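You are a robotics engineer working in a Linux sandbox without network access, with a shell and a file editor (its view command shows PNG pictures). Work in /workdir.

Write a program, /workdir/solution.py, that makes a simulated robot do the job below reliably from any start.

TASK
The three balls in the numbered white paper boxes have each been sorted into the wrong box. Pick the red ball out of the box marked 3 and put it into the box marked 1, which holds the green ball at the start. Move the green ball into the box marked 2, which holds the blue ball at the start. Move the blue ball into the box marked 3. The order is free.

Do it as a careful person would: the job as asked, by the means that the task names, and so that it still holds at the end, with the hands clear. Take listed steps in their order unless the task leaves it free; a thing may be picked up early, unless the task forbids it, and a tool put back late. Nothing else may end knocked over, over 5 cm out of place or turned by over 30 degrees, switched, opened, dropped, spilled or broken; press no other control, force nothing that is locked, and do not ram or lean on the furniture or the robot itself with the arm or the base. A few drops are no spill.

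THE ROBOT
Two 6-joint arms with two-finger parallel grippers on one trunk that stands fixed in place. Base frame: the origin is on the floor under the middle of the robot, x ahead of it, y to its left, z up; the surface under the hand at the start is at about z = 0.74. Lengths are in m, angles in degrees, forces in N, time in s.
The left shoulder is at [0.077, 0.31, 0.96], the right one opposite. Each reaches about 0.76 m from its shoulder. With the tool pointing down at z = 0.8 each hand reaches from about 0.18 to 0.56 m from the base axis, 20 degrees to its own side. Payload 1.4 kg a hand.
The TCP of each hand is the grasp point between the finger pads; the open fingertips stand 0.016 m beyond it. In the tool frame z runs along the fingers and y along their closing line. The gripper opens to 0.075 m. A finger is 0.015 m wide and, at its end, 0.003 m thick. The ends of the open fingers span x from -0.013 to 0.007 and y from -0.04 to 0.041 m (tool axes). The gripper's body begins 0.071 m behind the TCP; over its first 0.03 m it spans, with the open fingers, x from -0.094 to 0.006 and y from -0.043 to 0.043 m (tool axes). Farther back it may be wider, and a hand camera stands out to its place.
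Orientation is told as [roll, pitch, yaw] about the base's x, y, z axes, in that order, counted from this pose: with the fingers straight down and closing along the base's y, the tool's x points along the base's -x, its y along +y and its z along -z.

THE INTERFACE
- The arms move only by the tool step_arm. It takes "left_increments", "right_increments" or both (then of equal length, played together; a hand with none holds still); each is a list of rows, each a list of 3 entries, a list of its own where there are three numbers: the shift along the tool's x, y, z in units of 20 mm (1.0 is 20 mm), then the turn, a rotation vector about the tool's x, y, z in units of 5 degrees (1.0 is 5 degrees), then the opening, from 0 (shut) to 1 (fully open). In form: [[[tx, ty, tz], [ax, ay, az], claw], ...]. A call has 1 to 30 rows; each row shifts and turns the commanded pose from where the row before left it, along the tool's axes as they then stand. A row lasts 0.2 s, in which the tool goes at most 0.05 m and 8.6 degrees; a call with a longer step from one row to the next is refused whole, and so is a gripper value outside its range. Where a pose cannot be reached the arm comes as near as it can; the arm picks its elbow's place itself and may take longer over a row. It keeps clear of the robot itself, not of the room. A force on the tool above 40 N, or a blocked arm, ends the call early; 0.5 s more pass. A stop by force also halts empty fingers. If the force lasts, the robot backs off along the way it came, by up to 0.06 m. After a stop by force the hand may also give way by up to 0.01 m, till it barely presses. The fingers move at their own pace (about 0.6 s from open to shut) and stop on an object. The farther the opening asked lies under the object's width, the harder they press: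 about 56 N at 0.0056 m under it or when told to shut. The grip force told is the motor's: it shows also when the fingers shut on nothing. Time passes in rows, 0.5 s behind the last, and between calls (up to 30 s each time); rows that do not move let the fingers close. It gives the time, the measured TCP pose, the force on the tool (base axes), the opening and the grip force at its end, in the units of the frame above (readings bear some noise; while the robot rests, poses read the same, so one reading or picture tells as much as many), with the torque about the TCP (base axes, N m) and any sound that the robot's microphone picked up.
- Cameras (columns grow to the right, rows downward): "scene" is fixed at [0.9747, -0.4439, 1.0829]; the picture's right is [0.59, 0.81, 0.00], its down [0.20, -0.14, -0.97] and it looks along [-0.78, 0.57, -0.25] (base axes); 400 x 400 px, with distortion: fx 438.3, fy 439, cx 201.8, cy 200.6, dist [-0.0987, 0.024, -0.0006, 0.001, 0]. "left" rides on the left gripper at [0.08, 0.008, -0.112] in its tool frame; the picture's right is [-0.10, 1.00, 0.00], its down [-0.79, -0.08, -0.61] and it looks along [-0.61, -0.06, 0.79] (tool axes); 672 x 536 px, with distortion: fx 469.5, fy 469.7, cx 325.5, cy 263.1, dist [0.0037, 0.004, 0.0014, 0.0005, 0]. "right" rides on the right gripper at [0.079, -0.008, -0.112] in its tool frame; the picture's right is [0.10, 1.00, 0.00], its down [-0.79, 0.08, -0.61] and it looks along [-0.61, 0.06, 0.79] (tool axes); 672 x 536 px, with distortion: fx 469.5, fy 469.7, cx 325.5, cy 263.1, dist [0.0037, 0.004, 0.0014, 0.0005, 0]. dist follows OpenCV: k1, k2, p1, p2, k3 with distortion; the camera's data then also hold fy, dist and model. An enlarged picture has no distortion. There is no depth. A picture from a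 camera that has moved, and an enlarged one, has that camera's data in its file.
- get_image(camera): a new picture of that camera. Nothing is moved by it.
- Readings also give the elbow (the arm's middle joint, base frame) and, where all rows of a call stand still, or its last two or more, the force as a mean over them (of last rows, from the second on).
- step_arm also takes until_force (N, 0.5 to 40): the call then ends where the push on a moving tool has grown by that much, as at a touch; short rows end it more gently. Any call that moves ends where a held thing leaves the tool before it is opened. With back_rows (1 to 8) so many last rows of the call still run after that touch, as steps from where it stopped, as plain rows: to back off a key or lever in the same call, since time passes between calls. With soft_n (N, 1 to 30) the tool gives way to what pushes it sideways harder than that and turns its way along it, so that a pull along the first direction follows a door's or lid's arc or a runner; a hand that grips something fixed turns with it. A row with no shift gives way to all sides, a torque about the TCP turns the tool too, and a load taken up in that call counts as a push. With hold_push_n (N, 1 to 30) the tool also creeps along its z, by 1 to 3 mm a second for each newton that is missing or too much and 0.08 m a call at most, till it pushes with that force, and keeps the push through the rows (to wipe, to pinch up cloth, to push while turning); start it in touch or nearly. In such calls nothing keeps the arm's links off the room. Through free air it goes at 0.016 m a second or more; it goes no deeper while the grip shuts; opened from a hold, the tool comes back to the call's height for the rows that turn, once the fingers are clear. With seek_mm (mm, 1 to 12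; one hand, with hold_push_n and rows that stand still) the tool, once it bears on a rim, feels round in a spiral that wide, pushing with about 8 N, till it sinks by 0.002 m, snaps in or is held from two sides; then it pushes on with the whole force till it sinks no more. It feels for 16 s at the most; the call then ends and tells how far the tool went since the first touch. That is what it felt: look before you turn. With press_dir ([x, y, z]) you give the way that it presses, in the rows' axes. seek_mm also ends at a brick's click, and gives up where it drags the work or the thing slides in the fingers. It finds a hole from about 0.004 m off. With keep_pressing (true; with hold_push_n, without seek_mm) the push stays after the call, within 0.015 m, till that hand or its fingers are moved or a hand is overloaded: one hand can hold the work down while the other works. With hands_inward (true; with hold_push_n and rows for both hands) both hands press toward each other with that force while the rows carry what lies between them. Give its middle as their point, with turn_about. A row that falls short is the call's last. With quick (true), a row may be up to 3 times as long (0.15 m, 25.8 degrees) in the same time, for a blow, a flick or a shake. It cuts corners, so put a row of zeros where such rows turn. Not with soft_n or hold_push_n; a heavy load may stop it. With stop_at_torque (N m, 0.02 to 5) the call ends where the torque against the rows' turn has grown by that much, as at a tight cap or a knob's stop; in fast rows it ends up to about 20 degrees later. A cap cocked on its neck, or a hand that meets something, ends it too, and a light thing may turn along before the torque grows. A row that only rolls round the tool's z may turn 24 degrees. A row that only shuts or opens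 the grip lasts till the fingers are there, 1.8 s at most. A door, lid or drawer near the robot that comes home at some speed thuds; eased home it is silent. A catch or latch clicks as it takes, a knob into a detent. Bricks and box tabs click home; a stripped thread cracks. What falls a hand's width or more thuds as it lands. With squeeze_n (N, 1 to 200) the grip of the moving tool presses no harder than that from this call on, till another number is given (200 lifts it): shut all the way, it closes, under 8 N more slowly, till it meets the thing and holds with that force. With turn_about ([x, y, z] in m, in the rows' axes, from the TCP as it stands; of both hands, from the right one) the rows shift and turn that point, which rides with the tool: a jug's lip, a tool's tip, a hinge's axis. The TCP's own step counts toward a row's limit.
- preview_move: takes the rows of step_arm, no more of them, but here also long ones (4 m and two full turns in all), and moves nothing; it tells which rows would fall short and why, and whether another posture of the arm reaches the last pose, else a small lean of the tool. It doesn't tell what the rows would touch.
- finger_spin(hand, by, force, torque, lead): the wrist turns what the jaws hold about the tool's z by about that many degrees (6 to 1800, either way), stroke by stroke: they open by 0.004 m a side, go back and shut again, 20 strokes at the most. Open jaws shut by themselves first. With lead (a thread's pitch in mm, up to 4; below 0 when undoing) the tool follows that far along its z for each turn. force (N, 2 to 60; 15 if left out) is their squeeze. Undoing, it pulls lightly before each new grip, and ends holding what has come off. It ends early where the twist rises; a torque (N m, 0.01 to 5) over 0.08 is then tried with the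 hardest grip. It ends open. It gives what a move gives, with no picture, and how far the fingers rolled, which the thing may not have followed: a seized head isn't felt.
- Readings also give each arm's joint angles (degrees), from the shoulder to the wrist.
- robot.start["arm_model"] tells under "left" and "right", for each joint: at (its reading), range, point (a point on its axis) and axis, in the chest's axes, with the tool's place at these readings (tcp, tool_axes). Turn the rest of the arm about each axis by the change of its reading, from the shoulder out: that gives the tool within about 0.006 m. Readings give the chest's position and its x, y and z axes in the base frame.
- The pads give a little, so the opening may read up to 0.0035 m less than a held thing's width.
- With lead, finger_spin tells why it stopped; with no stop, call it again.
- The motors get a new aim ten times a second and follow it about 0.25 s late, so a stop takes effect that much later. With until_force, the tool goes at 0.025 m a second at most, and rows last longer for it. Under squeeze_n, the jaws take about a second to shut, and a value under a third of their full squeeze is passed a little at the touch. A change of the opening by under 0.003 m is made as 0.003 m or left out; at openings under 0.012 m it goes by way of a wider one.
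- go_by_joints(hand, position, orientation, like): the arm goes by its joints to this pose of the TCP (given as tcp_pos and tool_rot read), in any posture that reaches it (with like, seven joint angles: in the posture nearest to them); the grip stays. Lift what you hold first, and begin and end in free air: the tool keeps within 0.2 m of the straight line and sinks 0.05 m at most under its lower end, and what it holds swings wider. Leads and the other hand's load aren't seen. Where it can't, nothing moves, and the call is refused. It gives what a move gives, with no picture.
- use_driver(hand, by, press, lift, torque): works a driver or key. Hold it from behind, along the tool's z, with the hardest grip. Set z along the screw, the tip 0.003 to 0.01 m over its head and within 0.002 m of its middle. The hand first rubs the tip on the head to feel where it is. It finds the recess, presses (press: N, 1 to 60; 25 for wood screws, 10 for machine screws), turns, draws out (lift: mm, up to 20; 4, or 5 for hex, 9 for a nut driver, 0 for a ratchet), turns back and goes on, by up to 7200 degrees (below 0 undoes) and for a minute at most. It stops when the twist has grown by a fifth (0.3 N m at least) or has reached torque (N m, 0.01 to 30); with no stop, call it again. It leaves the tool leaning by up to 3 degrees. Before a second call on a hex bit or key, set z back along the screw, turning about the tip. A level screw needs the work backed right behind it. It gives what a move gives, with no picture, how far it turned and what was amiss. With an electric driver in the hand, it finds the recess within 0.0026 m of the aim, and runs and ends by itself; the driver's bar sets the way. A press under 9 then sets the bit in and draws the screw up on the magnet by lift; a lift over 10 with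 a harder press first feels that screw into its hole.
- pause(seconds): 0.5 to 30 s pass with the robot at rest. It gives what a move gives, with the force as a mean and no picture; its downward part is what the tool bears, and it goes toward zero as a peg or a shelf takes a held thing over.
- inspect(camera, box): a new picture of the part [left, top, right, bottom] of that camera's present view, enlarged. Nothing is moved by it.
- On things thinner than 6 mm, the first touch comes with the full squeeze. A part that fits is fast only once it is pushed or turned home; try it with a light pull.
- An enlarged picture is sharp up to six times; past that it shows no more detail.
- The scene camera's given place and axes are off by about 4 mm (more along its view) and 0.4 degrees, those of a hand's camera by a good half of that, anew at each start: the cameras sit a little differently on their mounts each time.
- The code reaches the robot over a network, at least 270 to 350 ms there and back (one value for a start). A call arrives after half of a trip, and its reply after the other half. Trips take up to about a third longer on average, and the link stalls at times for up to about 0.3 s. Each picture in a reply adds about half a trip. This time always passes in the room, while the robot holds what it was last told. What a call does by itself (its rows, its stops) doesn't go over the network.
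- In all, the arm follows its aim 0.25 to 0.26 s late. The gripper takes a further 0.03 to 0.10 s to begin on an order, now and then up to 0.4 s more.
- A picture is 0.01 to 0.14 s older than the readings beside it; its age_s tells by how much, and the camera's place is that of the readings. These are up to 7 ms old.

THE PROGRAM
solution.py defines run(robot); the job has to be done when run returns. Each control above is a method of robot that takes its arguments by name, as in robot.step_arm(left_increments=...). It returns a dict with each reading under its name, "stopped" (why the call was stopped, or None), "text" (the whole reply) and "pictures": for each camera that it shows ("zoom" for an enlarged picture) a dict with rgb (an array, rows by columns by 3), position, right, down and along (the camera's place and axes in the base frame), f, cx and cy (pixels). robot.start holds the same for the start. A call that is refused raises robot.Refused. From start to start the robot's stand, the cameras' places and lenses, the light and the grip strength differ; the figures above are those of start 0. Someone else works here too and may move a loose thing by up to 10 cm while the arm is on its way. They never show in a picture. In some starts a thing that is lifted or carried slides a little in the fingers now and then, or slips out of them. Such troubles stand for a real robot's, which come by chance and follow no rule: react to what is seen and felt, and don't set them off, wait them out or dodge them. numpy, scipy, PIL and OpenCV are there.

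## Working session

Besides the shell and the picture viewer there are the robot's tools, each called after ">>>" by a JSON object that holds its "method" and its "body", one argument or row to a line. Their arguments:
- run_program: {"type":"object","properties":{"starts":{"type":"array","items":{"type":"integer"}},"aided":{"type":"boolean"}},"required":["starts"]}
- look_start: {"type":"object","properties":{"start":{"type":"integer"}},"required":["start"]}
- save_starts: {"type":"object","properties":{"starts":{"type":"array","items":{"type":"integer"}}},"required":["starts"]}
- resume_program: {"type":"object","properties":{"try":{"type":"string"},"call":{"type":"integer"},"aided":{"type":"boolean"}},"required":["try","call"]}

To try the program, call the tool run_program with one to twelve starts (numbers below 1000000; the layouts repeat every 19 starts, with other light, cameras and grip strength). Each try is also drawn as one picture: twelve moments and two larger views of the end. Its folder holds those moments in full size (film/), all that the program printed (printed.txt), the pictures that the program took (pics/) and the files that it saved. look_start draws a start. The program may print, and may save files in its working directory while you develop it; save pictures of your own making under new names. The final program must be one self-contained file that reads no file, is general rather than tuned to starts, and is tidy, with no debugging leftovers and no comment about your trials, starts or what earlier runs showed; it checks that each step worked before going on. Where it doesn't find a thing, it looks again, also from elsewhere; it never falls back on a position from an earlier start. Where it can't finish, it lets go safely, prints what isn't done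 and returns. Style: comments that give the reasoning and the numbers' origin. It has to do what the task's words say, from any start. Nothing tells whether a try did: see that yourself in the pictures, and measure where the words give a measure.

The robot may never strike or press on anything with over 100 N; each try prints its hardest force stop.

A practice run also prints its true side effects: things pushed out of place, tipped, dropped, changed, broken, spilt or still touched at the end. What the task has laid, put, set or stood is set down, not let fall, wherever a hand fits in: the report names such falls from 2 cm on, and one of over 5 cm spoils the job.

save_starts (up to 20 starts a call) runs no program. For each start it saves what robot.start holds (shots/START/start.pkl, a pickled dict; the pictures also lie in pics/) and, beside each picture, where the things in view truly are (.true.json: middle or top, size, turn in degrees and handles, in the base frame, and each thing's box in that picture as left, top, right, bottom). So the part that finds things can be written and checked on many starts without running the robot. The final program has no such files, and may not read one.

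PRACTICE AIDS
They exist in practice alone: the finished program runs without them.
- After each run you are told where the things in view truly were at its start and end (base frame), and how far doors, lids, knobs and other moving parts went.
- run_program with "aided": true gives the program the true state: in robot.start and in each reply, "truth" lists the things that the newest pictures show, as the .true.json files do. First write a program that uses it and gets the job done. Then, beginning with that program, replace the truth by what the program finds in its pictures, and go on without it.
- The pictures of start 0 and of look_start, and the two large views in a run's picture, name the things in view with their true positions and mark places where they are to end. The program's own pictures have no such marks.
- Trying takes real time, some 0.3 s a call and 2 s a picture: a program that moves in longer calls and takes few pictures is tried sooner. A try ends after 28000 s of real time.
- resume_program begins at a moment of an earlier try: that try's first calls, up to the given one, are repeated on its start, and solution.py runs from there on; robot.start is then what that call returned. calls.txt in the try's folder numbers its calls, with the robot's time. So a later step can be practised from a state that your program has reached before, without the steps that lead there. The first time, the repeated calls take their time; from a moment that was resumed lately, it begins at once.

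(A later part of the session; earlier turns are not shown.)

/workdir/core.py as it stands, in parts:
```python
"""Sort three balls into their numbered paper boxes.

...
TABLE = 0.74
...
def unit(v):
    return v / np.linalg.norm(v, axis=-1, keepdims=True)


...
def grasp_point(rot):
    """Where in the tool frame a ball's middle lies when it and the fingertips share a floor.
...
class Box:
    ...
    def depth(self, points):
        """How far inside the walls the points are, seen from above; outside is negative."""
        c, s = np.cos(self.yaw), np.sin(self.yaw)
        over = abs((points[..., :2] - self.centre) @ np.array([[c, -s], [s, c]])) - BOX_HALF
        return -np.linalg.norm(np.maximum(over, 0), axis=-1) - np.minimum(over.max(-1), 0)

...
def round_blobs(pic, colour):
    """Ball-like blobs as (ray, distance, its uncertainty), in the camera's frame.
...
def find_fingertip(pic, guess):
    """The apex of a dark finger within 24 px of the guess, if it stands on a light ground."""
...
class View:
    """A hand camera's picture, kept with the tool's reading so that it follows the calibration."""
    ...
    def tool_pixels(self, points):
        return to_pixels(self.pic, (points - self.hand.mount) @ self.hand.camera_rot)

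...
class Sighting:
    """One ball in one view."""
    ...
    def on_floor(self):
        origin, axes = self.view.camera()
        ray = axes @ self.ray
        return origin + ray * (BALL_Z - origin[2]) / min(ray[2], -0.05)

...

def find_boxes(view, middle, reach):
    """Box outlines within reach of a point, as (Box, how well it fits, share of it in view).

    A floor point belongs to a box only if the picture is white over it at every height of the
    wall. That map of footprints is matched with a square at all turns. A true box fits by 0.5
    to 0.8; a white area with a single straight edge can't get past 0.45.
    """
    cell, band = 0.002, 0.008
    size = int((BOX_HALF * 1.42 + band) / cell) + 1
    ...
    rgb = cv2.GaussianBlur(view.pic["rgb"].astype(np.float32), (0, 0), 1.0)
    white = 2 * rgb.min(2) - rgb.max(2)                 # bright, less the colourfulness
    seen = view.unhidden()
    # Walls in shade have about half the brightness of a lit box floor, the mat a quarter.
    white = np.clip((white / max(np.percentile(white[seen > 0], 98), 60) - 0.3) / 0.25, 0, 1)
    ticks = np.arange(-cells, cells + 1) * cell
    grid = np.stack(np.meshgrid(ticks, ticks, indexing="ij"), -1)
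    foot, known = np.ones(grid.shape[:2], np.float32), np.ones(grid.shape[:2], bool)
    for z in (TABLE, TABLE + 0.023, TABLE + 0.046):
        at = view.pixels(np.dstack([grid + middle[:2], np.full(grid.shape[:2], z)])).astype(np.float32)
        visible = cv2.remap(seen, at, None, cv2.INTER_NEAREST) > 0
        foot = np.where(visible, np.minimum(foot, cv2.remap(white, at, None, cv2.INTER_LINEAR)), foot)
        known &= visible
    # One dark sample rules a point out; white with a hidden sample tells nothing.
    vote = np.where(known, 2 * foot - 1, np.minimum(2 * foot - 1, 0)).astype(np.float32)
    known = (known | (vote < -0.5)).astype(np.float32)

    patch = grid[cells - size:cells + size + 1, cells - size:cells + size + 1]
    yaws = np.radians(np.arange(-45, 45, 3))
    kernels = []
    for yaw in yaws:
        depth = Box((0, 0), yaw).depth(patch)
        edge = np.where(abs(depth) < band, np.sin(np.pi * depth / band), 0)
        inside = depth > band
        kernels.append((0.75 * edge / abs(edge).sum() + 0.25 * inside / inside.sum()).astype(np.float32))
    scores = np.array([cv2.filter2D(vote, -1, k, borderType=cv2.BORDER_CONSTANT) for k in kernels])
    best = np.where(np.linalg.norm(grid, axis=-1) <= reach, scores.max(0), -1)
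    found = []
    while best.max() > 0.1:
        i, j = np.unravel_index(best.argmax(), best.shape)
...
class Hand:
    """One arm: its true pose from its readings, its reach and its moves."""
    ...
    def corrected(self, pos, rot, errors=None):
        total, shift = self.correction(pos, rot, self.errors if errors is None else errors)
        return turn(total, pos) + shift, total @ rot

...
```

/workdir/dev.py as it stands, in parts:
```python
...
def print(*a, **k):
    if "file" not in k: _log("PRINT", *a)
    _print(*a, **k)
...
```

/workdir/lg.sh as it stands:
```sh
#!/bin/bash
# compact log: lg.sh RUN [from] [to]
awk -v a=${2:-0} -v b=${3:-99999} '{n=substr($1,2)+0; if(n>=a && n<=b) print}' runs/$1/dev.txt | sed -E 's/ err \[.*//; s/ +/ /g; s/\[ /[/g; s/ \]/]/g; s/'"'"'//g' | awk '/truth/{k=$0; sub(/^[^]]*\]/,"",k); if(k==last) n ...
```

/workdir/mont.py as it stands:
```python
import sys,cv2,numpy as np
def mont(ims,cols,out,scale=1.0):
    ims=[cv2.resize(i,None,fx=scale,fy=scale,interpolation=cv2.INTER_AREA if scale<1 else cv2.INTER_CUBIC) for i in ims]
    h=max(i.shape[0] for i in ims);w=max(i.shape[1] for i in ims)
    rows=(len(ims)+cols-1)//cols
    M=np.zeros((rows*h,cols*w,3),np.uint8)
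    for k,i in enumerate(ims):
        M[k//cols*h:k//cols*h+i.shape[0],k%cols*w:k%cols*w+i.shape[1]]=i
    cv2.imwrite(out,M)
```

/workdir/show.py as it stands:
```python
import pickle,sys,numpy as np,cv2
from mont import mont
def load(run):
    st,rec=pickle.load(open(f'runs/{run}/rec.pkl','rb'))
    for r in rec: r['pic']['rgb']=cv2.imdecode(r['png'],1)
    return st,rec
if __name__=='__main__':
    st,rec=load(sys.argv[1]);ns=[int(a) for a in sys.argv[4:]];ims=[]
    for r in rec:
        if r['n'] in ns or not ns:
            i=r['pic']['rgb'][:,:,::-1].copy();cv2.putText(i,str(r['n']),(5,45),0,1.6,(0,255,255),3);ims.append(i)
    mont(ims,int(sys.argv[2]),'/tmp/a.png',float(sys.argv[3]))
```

```bash
cd /workdir && ./lg.sh 008_start11 59 84 | grep -v "balls $";  ./lg.sh 008_start11 103 121 | grep -v "balls $"; ./lg.sh 008_start5 134 142 | grep -v "balls $"
```

```text
[59 88.0] truth b(470,60,749) p(472,-116,763)+0 b(364,-14,749) p(332,-35,764)+0 b(330,-30,749) p(473,55,764)+0
[59 88.0] balls g[369.2 -19.9 752.7][369.4 -18.1]~12.3 r[476.2 50.5 752.3][477.4 52.8]~17.4
[59 88.0] boxes 0.12 [478.7 -117.9] [([478.7 -121.9], 3, 0.71, 0.85)]
[59 88.0] CHOOSE right (red, 1)
[60 94.0] move r [471.3 54.8 844.] [0. -24. -9.6] miss [0.1 -6. 6.4] F [-5.4, -6.7, -0.6] w 25.9
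[61 95.1] move r [471.3 54.8 844.] [0. -24. -9.6] miss [2.3 0.9 -0.9] F [-7.7, -7.9, -1.8] w 25.9
[62 96.4] move r [471.3 54.8 819.5] [0. -24. -9.6] miss [-4.3 -0.9 -4.9] F [-2.2, -2.8, -0.1] w 25.9
[63 97.5] move r [471.3 54.8 819.5] [0. -24. -9.6] miss [-1.5 -0.5 -6.6] F [-0.6, -1.0, -1.1] w 25.9
[64 98.5] move r [471.3 54.8 819.5] [0. -24. -9.6] miss [-0.5 -0.5 -0.9] F [5.4, 5.9, -0.8] w 25.9
[66 100.0] balls r[470.4 49.2 750.][470.8 49.1]~3.0
[66 100.0] boxes 0.01 [479.8 59.1] [([479.8 49.1], -12, 0.54, 0.55)]
[67 100.0] balls r[467.2 48.4 750.9][468.3 48.3]~1.5
[68 103.2] move r [463.2 49.1 785.9] [0. -24. -9.6] miss [3.5 2.8 4.4] F [5.4, 5.4, 0.2] w 25.9
[69 104.3] move r [463.2 49.1 785.9] [0. -24. -9.6] miss [-1.6 -1.4 -3.6] F [2.7, 2.0, -2.4] w 25.9
[70 105.4] move r [463.2 49.1 785.9] [0. -24. -9.6] miss [-0.1 -0.4 -0.9] F [-1.4, -0.9, -1.4] w 25.9
[72 107.0] balls r[464.8 47.9 750.5][466. 47.9]~1.5
[73 109.2] move r [460.8 48.6 767.5] [0. -24. -9.6] miss [3.6 2.5 12.1] F [1.8, 2.3, 0.5] w 25.9
[74 110.7] move r [460.8 48.6 767.5] [0. -24. -9.6] miss [0.5 0.1 2.9] F [-2.1, -2.0, 2.0] w 25.9
[75 111.9] move r [460.8 48.6 767.5] [0. -24. -9.6] miss [-0.1 0.4 -2.2] F [-9.8, -9.5, 2.0] w 25.9
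[76 113.0] move r [460.8 48.6 767.5] [0. -24. -9.6] miss [2.1 1.3 -2.3] F [3.5, 3.2, 0.8] w 25.9
[79 116.4] move r [460.8 48.6 761.5] [0. -24. -9.6] miss [-1.7 -1.6 -1.6] F [0.8, -0.8, 0.1] w 25.9
[80 117.8] move r [460.8 48.6 761.5] [0. -24. -9.6] miss [1.3 0.5 2.9] F [4.6, 4.0, -0.5] w 25.9
[81 119.0] move r [460.8 48.6 761.5] [0. -24. -9.6] miss [-2.6 -2.1 -4.3] F [2.1, 2.3, -0.3] w 25.9
[82 120.5] move r [460.8 48.6 761.5] [0. -24. -9.6] miss [-0.5 0.5 1.4] F [-5.3, -4.8, 0.2] w 25.9
[83 122.7] grip 0.0 w 0.0 f 12.2 pos [460.8 50.3 764.3] F [1.5, 1.8, 1.3]
[83 122.7] PRINT the fingers missed the red ball
[84 124.0] grip 0.022 w 22.1 f 0.0 pos [460.8 50. 763.5] F [2.7, 2.4, -0.3]
[103 151.6] truth b(484,61,749) p(472,-116,763)+0 b(364,-14,749) p(332,-35,764)+0 b(330,-30,749) p(473,55,764)+0
[103 151.6] balls r[480.9 50.8 749.6][481. 50.8]~1.6
[104 154.9] move r [476.9 50.8 784.5] [0. -24. -0.5] miss [0.3 -1.1 -3.4] F [2.4, 1.0, 1.6] w 25.9
[105 156.1] move r [476.9 50.8 784.5] [0. -24. -0.5] miss [-0.2 -1.4 -3.1] F [4.7, 4.0, -0.5] w 25.9
[106 157.1] move r [476.9 50.8 784.5] [0. -24. -0.5] miss [-1.4 -1.1 -2.4] F [-4.2, -3.4, -1.3] w 25.9
[107 158.3] move r [476.9 50.8 784.5] [0. -24. -0.5] miss [0.1 0.4 -0.6] F [8.4, 7.5, -0.9] w 25.9
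[109 159.8] balls r[481. 49.8 750.][481.6 49.9]~1.6
[110 161.9] move r [476.9 49.8 767.] [0. -24. -0.5] miss [1.4 1.6 8.1] F [-3.3, -3.6, 1.3] w 25.9
[111 163.2] move r [476.9 49.8 767.] [0. -24. -0.5] miss [0.6 1.6 2.4] F [-3.6, -2.0, 1.0] w 25.9
[112 164.2] move r [476.9 49.8 767.] [0. -24. -0.5] miss [-1.2 0.6 -1.1] F [-1.3, -0.5, 2.7] w 25.9
[113 165.3] move r [476.9 49.8 767.] [0. -24. -0.5] miss [-0.7 0.2 -0.9] F [1.5, 1.0, 1.2] w 25.9
[115 166.8] balls r[481.5 48.8 749.4][481.4 48.8]~1.7
[116 169.0] move r [477.5 48.9 760.4] [0. -24. -0.5] miss [1.3 2.2 3.6] F [-1.4, -0.5, 1.7] w 25.9
[117 170.3] move r [477.5 48.9 760.4] [0. -24. -0.5] miss [-1.9 -1.1 -4.] F [2.0, 2.7, 0.9] w 25.9
[118 171.6] move r [477.5 48.9 760.4] [0. -24. -0.5] miss [-1.3 -1.3 -3.4] F [1.5, 1.9, -0.7] w 25.9
[119 172.8] move r [477.5 48.9 760.4] [0. -24. -0.5] miss [-1.3 -0.8 -4.7] F [-0.1, 0.4, -1.4] w 25.9
[120 175.5] grip 0.0 w 13.9 f 16.1 pos [475.3 46.9 756.1] F [1.7, 2.3, -0.1]
[121 177.8] move r [475.3 46.9 844.] [-0.3 -23.6 -0.4] miss [1.3 -0.6 -8.3] F [-0.4, -0.1, -2.7] w 13.9
[134 216.8] truth b(570,60,749) p(572,-116,763)+0 b(434,-23,749) p(414,-46,764)-5 b(408,-42,749) p(573,55,764)+0
[134 216.8] balls r[562.8 62.8 750.2][563.6 63.2]~1.7
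[135 220.2] move r [558.1 60.5 784.6] [0. -38. 25.8] miss [0.3 2.3 -0.] F [-9.1, -7.7, 2.4] w 25.9
[138 224.2] move r [558.1 60.5 766.6] [0. -38. 25.8] miss [1. 1.5 1.7] F [0.5, 0.8, 1.2] w 25.9
[139 225.2] move r [558.1 60.5 766.6] [0. -38. 25.8] miss [0.2 0.5 -2.1] F [1.6, 2.4, 1.2] w 25.9
[140 226.3] move r [558.1 60.5 766.6] [0. -38. 25.8] miss [-1.9 -1.5 -5.8] F [-4.3, -3.0, 0.3] w 25.9
[141 227.7] move r [558.1 60.5 766.6] [0. -38. 25.8] miss [-1.7 -1.6 -6.] F [-4.9, -3.9, 0.8] w 25.9
[141 227.7] PRINT something is in the way to the red ball
[142 230.0] move r [556.4 59. 844.] [-0.1 -37.6 26.] miss [-2.4 -3. -11.2] F [0.6, 0.5, -3.4] w 25.9
```

```bash
cd /workdir && cat > an6.py <<'E'
import sys,glob,pickle,numpy as np
from show import load
import core
np.set_printoptions(precision=1,suppress=True,linewidth=200)
for run in sys.argv[1:]:
    st,rec=load(run)
    class R: start=st
    H={s:core.Hand(R,s) for s in('left','right')}
    last={r['side']:r for r in rec}
    print(run,{s[0]:str((r['mount']-H[s].told_mount)*1e3) for s,r in last.items()})
    for k,r in enumerate(rec):
        if not 0.01<r['opening']<0.016: continue
        h=H[r['side']];h.errors=r['errors'];h.mount=r['mount'];h.opening=r['opening'];v=core.View(h,r['pic'])
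        tb=[np.array(t['centre']) for t in r['truth'] if t['name']=='ball' and t['centre'][2]>0.77]
        for c in core.GOAL_BOX:
            for ray,d,sp in core.round_blobs(r['pic'],c):
                loc=h.mount+d*h.camera_rot@ray
                if abs(loc[1])<0.01 and loc[2]<0.04:
                    p,Rm=h.corrected(v.read_pos,v.read_rot)
                    y0=h.mount+h.camera_rot@ray*(-h.mount[1]/(h.camera_rot@ray)[1])
                    print('  ',r['n'],c,'tool',loc*1e3,'~%.1f'%(sp*1e3),'plan',core.grasp_point(Rm)*1e3,'est-truth',(p+Rm@loc-tb[0])*1e3 if tb else None)
E
python3 an6.py $(cd runs; ls -d 007_* 008_*)
```

```text
007_start0 {'r': '[0.2 0.6 0.7]', 'l': '[0. 0. 0.]'}
   35 green tool [-2.3  0.3 12.3] ~10.5 plan [ 1.   0.  10.8] est-truth [-1.2 -2.1  1.5]
   77 red tool [ 3.4  0.1 10.5] ~4.0 plan [-1.  -0.  10.1] est-truth [-1.1 -3.4  0.6]
   118 blue tool [0.8 0.  9.4] ~6.7 plan [ 1.7  0.  10.7] est-truth [-4.   1.5  2.1]
007_start1 {'r': '[0.7 0.5 3. ]', 'l': '[0. 0. 0.]'}
   35 green tool [ 0.3  0.2 10.9] ~7.7 plan [ 1.7  0.  10.7] est-truth [-4.3  5.6  1.3]
   77 red tool [ 2.8  0.1 11.7] ~4.8 plan [-0.4 -0.  10.5] est-truth [-6.3  0.5  0.8]
   120 blue tool [0.7 0.  9.3] ~7.0 plan [ 1.7  0.  10.7] est-truth [-4.6  3.5  1.1]
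007_start2 {'r': '[-0.4 -1.6  5. ]', 'l': '[0. 0. 0.]'}
   37 green tool [-1.   0.1 10.9] ~7.2 plan [ 1.2  0.  10.8] est-truth [-1.3 -2.6  3.1]
   79 red tool [ 2.5  0.1 11.4] ~4.6 plan [-1.1 -0.  10. ] est-truth [ 2.4 -5.4 -0. ]
   120 blue tool [ 0.6 -0.  10.7] ~5.4 plan [ 1.4  0.  10.7] est-truth [ 0.7 -1.7  2.1]
008_start10 {'r': '[ 1.3 -0.7  5.8]', 'l': '[0. 0. 0.]'}
   33 green tool [-0.1  0.1 10.7] ~8.0 plan [ 1.2  0.  10.8] est-truth [-2.2  2.5  2.4]
   82 red tool [ 0.6  0.2 11.8] ~4.2 plan [-1.3 -0.   9.8] est-truth [-3.1  0.5  0.4]
   129 blue tool [ 1.3  0.1 10.1] ~4.8 plan [ 0.1  0.  10.7] est-truth [-3.1  4.   1.3]
008_start11 {'r': '[-1.3 -6.2 -0.9]', 'l': '[0. 0. 0.]'}
   38 green tool [-4.1 -3.4  7.1] ~6.1 plan [ 1.4  0.  10.7] est-truth [-1.9 -2.1  2.8]
   127 red tool [-4.4 -9.6  9.7] ~5.6 plan [-1.3 -0.   9.8] est-truth [ 3.1 -9.1 -0.5]
   172 blue tool [-4.4 -9.7 11.9] ~17.9 plan [-0.4 -0.  10.5] est-truth [ 6.9 -7.   0. ]
008_start3 {'r': '[0. 0. 0.]', 'l': '[-1.3  0.6  1.8]'}
   38 green tool [ 4.4 -0.1  9.4] ~9.4 plan [ 1.2  0.  10.8] est-truth [-9.  -1.   5.4]
   79 red tool [ 0.1 -0.   9.6] ~9.1 plan [ 1.   0.  10.8] est-truth [-9.4 -0.2 -0.4]
   120 blue tool [-0.1 -0.1 10.2] ~4.4 plan [-1.3 -0.   9.9] est-truth [-5.1 -0.2 -0.6]
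008_start4 {'r': '[-2.9  1.7  1.8]', 'l': '[0. 0. 0.]'}
   39 green tool [-1.   0.3 13.2] ~11.5 plan [ 1.   0.  10.8] est-truth [ 1.5 -5.1  0.3]
   86 red tool [ 1.8  0.1 11.6] ~4.7 plan [-1.2 -0.   9.9] est-truth [ -3.5 -10.6   0.6]
   129 blue tool [-1.4  0.  10.2] ~5.0 plan [ 1.4  0.  10.7] est-truth [-1.5 -5.8  1. ]
008_start5 {'r': '[ 3.   1.7 -1.8]', 'l': '[0. 0. 0.]'}
   39 green tool [ 5.1  0.1 15.5] ~5.1 plan [ 1.7  0.  10.7] est-truth [-4.4  1.1  4.2]
   49 green tool [ 4.8  0.2 15.9] ~7.3 plan [-1.6 -0.   9.5] est-truth [-2.5 -0.5  4.7]
   54 green tool [ 4.1  0.1 17.7] ~6.9 plan [ 1.2  0.  10.8] est-truth [-2.2  2.   1.8]
   64 green tool [ 5.5 -0.1 14.7] ~8.7 plan [-1.7 -0.   9.4] est-truth [-2.5 -0.8  5.2]
   69 green tool [ 5.3 -0.2 15.3] ~7.2 plan [ 1.4  0.  10.7] est-truth [-3.6  0.5  2.4]
   74 green tool [ 5.6 -0.3 14.5] ~8.1 plan [-1.7 -0.   9.5] est-truth [-3.5  0.5  3.7]
   79 green tool [ 6.6 -1.  13. ] ~9.2 plan [ 1.   0.  10.8] est-truth [-3.2 -2.3  3.3]
   89 green tool [ 6.6 -0.8 13. ] ~8.7 plan [-1.7 -0.   9.4] est-truth [-3.4 -0.6  4.9]
   94 green tool [ 6.6 -1.2 12.9] ~5.1 plan [ 1.2  0.  10.8] est-truth [-7.6  1.6  1.8]
   104 green tool [ 7.  -1.6 11.9] ~4.1 plan [-1.7 -0.   9.4] est-truth [-2.9 -3.   4. ]
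   109 green tool [ 6.8 -1.6 12.3] ~9.3 plan [ 1.2  0.  10.8] est-truth [-4.6 -3.6  2. ]
   177 red tool [ 4.4 -0.1  9. ] ~6.4 plan [-0.1 -0.  10.6] est-truth [-5.4 -1.2 -0.7]
   222 blue tool [ 0.6 -0.1  8.5] ~8.6 plan [ 1.7  0.  10.6] est-truth [-7.2  1.6  1.4]
008_start7 {'r': '[ 2.5 -3.  -1.8]', 'l': '[0. 0. 0.]'}
   33 green tool [-0.5  0.1 10.8] ~15.3 plan [ 1.4  0.  10.7] est-truth [-4.3  1.4  3.6]
   78 red tool [ 1.8  0.1 11.2] ~4.8 plan [-1.1 -0.  10. ] est-truth [-3.2 -1.9  0.4]
   120 blue tool [-0.5  0.2 11.4] ~4.6 plan [-0.2 -0.  10.6] est-truth [ 0.7 -0.6  1.4]
008_start8 {'r': '[ 1.3 -1.3  2.9]', 'l': '[2.1 1.3 0.6]'}
   38 blue tool [ 0.5 -0.1  9.9] ~4.8 plan [ 1.2  0.  10.8] est-truth [-2.2 -9.6 -0.5]
   99 green tool [-0.5  0.1 10.7] ~4.8 plan [-1.  -0.  10.1] est-truth [-2.6  0.7  2. ]
   143 red tool [ 1.6  0.1 12. ] ~6.4 plan [-1.3 -0.   9.9] est-truth [-2.6 -1.9  0.1]
008_start9 {'r': '[-0.2 -0.4  2.9]', 'l': '[0. 0. 0.]'}
   35 green tool [ 0.8  0.  11. ] ~7.1 plan [ 1.4  0.  10.7] est-truth [-2.4 -2.6  2.3]
   81 red tool [ 2.5  0.1 11.7] ~4.5 plan [-0.1 -0.  10.6] est-truth [-4.2 -5.8  1. ]
   128 blue tool [1.3 0.  9. ] ~6.6 plan [ 1.7  0.  10.6] est-truth [-2.4 -2.2  1.4]
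```

```bash
cd /workdir && cat > an7.py <<'E'
import sys,numpy as np,cv2
from show import load
from mont import mont
import core
np.set_printoptions(precision=1,suppress=True,linewidth=200)
ims=[]
for run in sys.argv[1:]:
    st,rec=load(run)
    class R: start=st
    H={s:core.Hand(R,s) for s in('left','right')}
    k=0
    for r in rec:
        if r['pic']['f']>600 or r['side']!='right': continue
        h=H[r['side']];h.mount=r['mount'];h.opening=r['opening'];v=core.View(h,r['pic'])
        im=r['pic']['rgb'][:,:,::-1].copy()
        for side in(-1,1):
            tip=np.array([core.FINGER_EDGE,side*(v.opening/2+0.0017),0.016]);g=v.tool_pixels(tip)
            p=core.find_fingertip(v.pic,g)
            cv2.circle(im,tuple(np.round(g).astype(int)),3,(0,255,255),1)
            if p is not None: cv2.drawMarker(im,tuple(np.round(p).astype(int)),(0,0,255),0,9,1)
        im=im[90:270,130:520].copy();cv2.putText(im,run[-2:]+' '+str(r['n']),(3,20),0,0.7,(0,255,0),2)
        if k<8: ims.append(im)
        k+=1
mont(ims,4,'/tmp/a.png',1.0)
E
python3 an7.py 008_start11 008_start3
```

```text
(no output)
```

View /tmp/a.png

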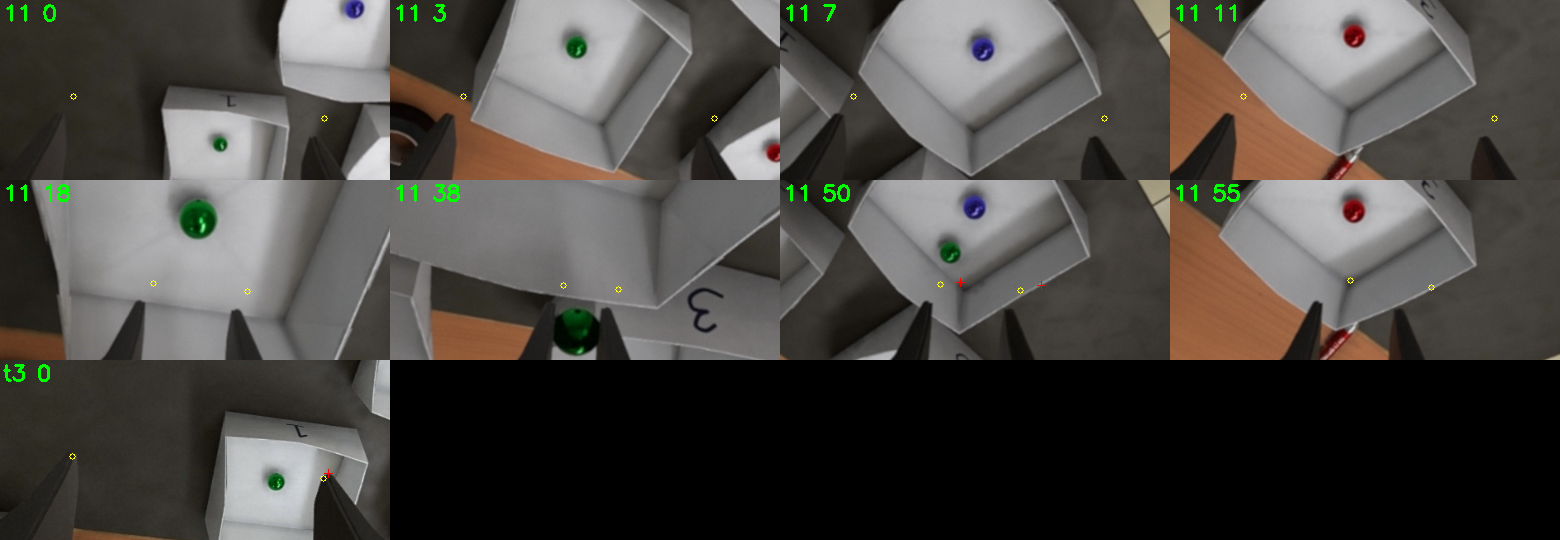

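```bash
cd /workdir && cat > an8.py <<'E'
import sys,re,numpy as np,cv2,inspect
from show import load
import core
from multiprocessing import Pool
np.set_printoptions(precision=1,suppress=True,linewidth=200)
src=inspect.getsource(core.find_boxes)
def variant(top,half):
    ns=dict(vars(core)); exec(src.replace('(TABLE, TABLE + 0.023, TABLE + 0.046)','(TABLE, TABLE + %f, TABLE + %f)'%(top/2,top)).replace('Box((0, 0), yaw).depth(patch)','Box((0, 0), yaw).depth(patch)+%f'%(half-0.055)),ns); return ns['find_boxes']
VAR=[(0.046,0.055),(0.054,0.055),(0.060,0.055),(0.054,0.058),(0.046,0.058)]
def work(run):
    st,rec=load(run); out=[]
    class R: start=st
    H={s:core.Hand(R,s) for s in('left','right')}
    F=[variant(*v) for v in VAR]
    for k,r in enumerate(rec):
        if r['pic']['f']>600 or r['n']==0: continue
        nx=[q for q in rec[k+1:k+3] if q['side']==r['side']] or [r]
        late=[q for q in rec if q['side']==r['side'] and q['n']>=max(r['n']+1,30)] or [r]
        h=H[r['side']];h.errors=late[0]['errors'];h.mount=late[0]['mount'];h.opening=r['opening'];v=core.View(h,r['pic'])
        z=h.corrected(v.read_pos,v.read_rot)[0]
        tb=[np.array(t['centre']) for t in r['truth'] if t['name']=='ball' and t['centre'][2]<0.76]
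        bx=[np.array(t['centre']) for t in r['truth'] if t['name']=='paper box']
        if len(bx)<3: continue
        i=int(np.argmin([np.linalg.norm(b[:2]-z[:2]-(0.06*core.unit(z[:2]-h.base[:2]) if z[2]>0.88 else 0)) for b in bx]))
        c=bx[i][:2]-np.array([(0.002,0.004),(0.002,-0.005),(0.003,-0.005)][i])
        offs=[]
        for col in core.GOAL_BOX:
            for b in core.round_blobs(r['pic'],col):
                p=core.Sighting(v,*b).on_floor()
                for t in tb:
                    if np.linalg.norm(p-t)<0.018 and np.linalg.norm(t[:2]-c)<0.06: offs.append((p-t)[:2])
        if not offs: continue
        c=c+np.mean(offs,0)
        res=[]
        for f in F:
            o=f(v,c,0.02)
            res.append(list((o[0][0].centre-c)*1e3)+[np.degrees(o[0][0].yaw),o[0][1],o[0][2]] if o else [np.nan]*5)
        out.append((i,z[2]>0.88,r['side'],res))
    return out
if __name__=='__main__':
    with Pool(4) as p: A=sum(p.map(work,sys.argv[1:]),[])
    np.set_printoptions(precision=2)
    for j,vv in enumerate(VAR):
        print(vv)
        for far in(True,False):
            for i in range(3):
                a=np.array([x[3][j] for x in A if x[0]==i and x[1]==far and x[2]=='right'])
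                print('  ','far ' if far else 'near',i+1,len(a),'mean',np.nanmean(a,0),'sd',np.nanstd(a,0)[:4],'minfit %.2f'%np.nanmin(a[:,3]))
E
nproc; time python3 an8.py $(cd runs; ls -d 007_* 008_* | grep -v -E "start(11|5)$")
```

```text
2
(0.046, 0.055)
   far  1 23 mean [6.78 6.52 4.17 0.71 0.9 ] sd [1.41 0.88 1.46 0.04] minfit 0.63
   far  2 30 mean [ 3.8   0.73 -1.6   0.58  0.9 ] sd [0.95 1.31 1.5  0.05] minfit 0.50
   far  3 24 mean [ 3.75  3.5  -2.25  0.69  0.91] sd [1.05 0.87 1.3  0.03] minfit 0.62
   near 1 8 mean [10.75  6.    4.5   0.78  0.61] sd [1.39 0.   1.5  0.03] minfit 0.72
   near 2 11 mean [10.   -2.55  7.64  0.49  0.59] sd [ 6.27  6.5  12.29  0.04] minfit 0.40
   near 3 8 mean [11.25  0.25 -8.62  0.66  0.6 ] sd [1.98 1.2  0.99 0.03] minfit 0.59
(0.054, 0.055)
   far  1 23 mean [2.17 5.57 3.13 0.65 0.89] sd [0.56 1.66 1.08 0.04] minfit 0.57
   far  2 30 mean [ 2.   -1.73 -1.8   0.56  0.89] sd [0.   2.05 1.83 0.05] minfit 0.48
   far  3 24 mean [1.17 0.25 0.13 0.63 0.89] sd [0.99 2.18 1.83 0.06] minfit 0.54
   near 1 8 mean [ 2.   10.    5.63  0.55  0.58] sd [5.57 0.   0.99 0.04] minfit 0.49
   near 2 11 mean [-1.09 -4.18 -1.36  0.54  0.54] sd [4.78 5.62 3.91 0.07] minfit 0.44
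   near 3 8 mean [-7.5  -5.25 -4.13  0.72  0.55] sd [2.78 1.71 1.45 0.03] minfit 0.68
(0.06, 0.055)
   far  1 23 mean [-2.    5.65  5.22  0.55  0.88] sd [2.04 3.16 1.82 0.04] minfit 0.45
   far  2 30 mean [ 0.4  -0.07 -7.    0.5   0.88] sd [1.2  3.74 3.03 0.04] minfit 0.43
   far  3 24 mean [-2.42 -2.92 -3.38  0.5   0.87] sd [3.74 6.24 3.5  0.05] minfit 0.43
   near 1 8 mean [ 5.25 10.5   5.63  0.45  0.58] sd [10.95  3.97  0.99  0.05] minfit 0.38
   near 2 11 mean [12.    2.    6.55  0.4   0.56] sd [ 3.62  4.97 14.46  0.1 ] minfit 0.23
   near 3 8 mean [-17.5   -3.25  -3.75   0.43   0.53] sd [ 2.18  2.63 10.15  0.1 ] minfit 0.32
(0.054, 0.058)
   far  1 23 mean [0.7  8.7  5.22 0.52 0.88] sd [3.47 2.74 1.59 0.03] minfit 0.45
   far  2 30 mean [ 3.47  3.53 -4.8   0.48  0.87] sd [1.86 3.45 4.49 0.03] minfit 0.41
   far  3 24 mean [ 1.92  0.67 -2.25  0.51  0.88] sd [3.85 6.52 3.15 0.04] minfit 0.45
   near 1 8 mean [ 5.25 11.    4.5   0.46  0.59] sd [9.85 4.24 2.12 0.05] minfit 0.39
   near 2 11 mean [11.82  0.18  8.73  0.44  0.57] sd [6.69 6.69 8.43 0.07] minfit 0.32
   near 3 8 mean [-10.5   -6.25  -6.75   0.59   0.56] sd [2.4  2.33 1.98 0.04] minfit 0.53
(0.046, 0.058)
   far  1 23 mean [5.91 8.   2.48 0.64 0.89] sd [0.93 2.28 1.14 0.04] minfit 0.57
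   far  2 30 mean [ 5.07  3.07 -1.7   0.54  0.88] sd [1.   1.91 2.41 0.04] minfit 0.47
   far  3 24 mean [4.58 4.58 0.   0.67 0.9 ] sd [0.91 1.22 0.   0.05] minfit 0.61
   near 1 8 mean [10.    6.25  4.5   0.6   0.61] sd [3.61 4.29 2.12 0.04] minfit 0.55
   near 2 11 mean [ 5.09 -2.36 -2.45  0.54  0.57] sd [2.15 6.43 5.09 0.06] minfit 0.46
   near 3 8 mean [ 7.   -1.75 -6.    0.71  0.59] sd [2.24 2.33 1.5  0.04] minfit 0.64
real	0m38.438s
user	1m9.200s
sys	0m2.438s
```

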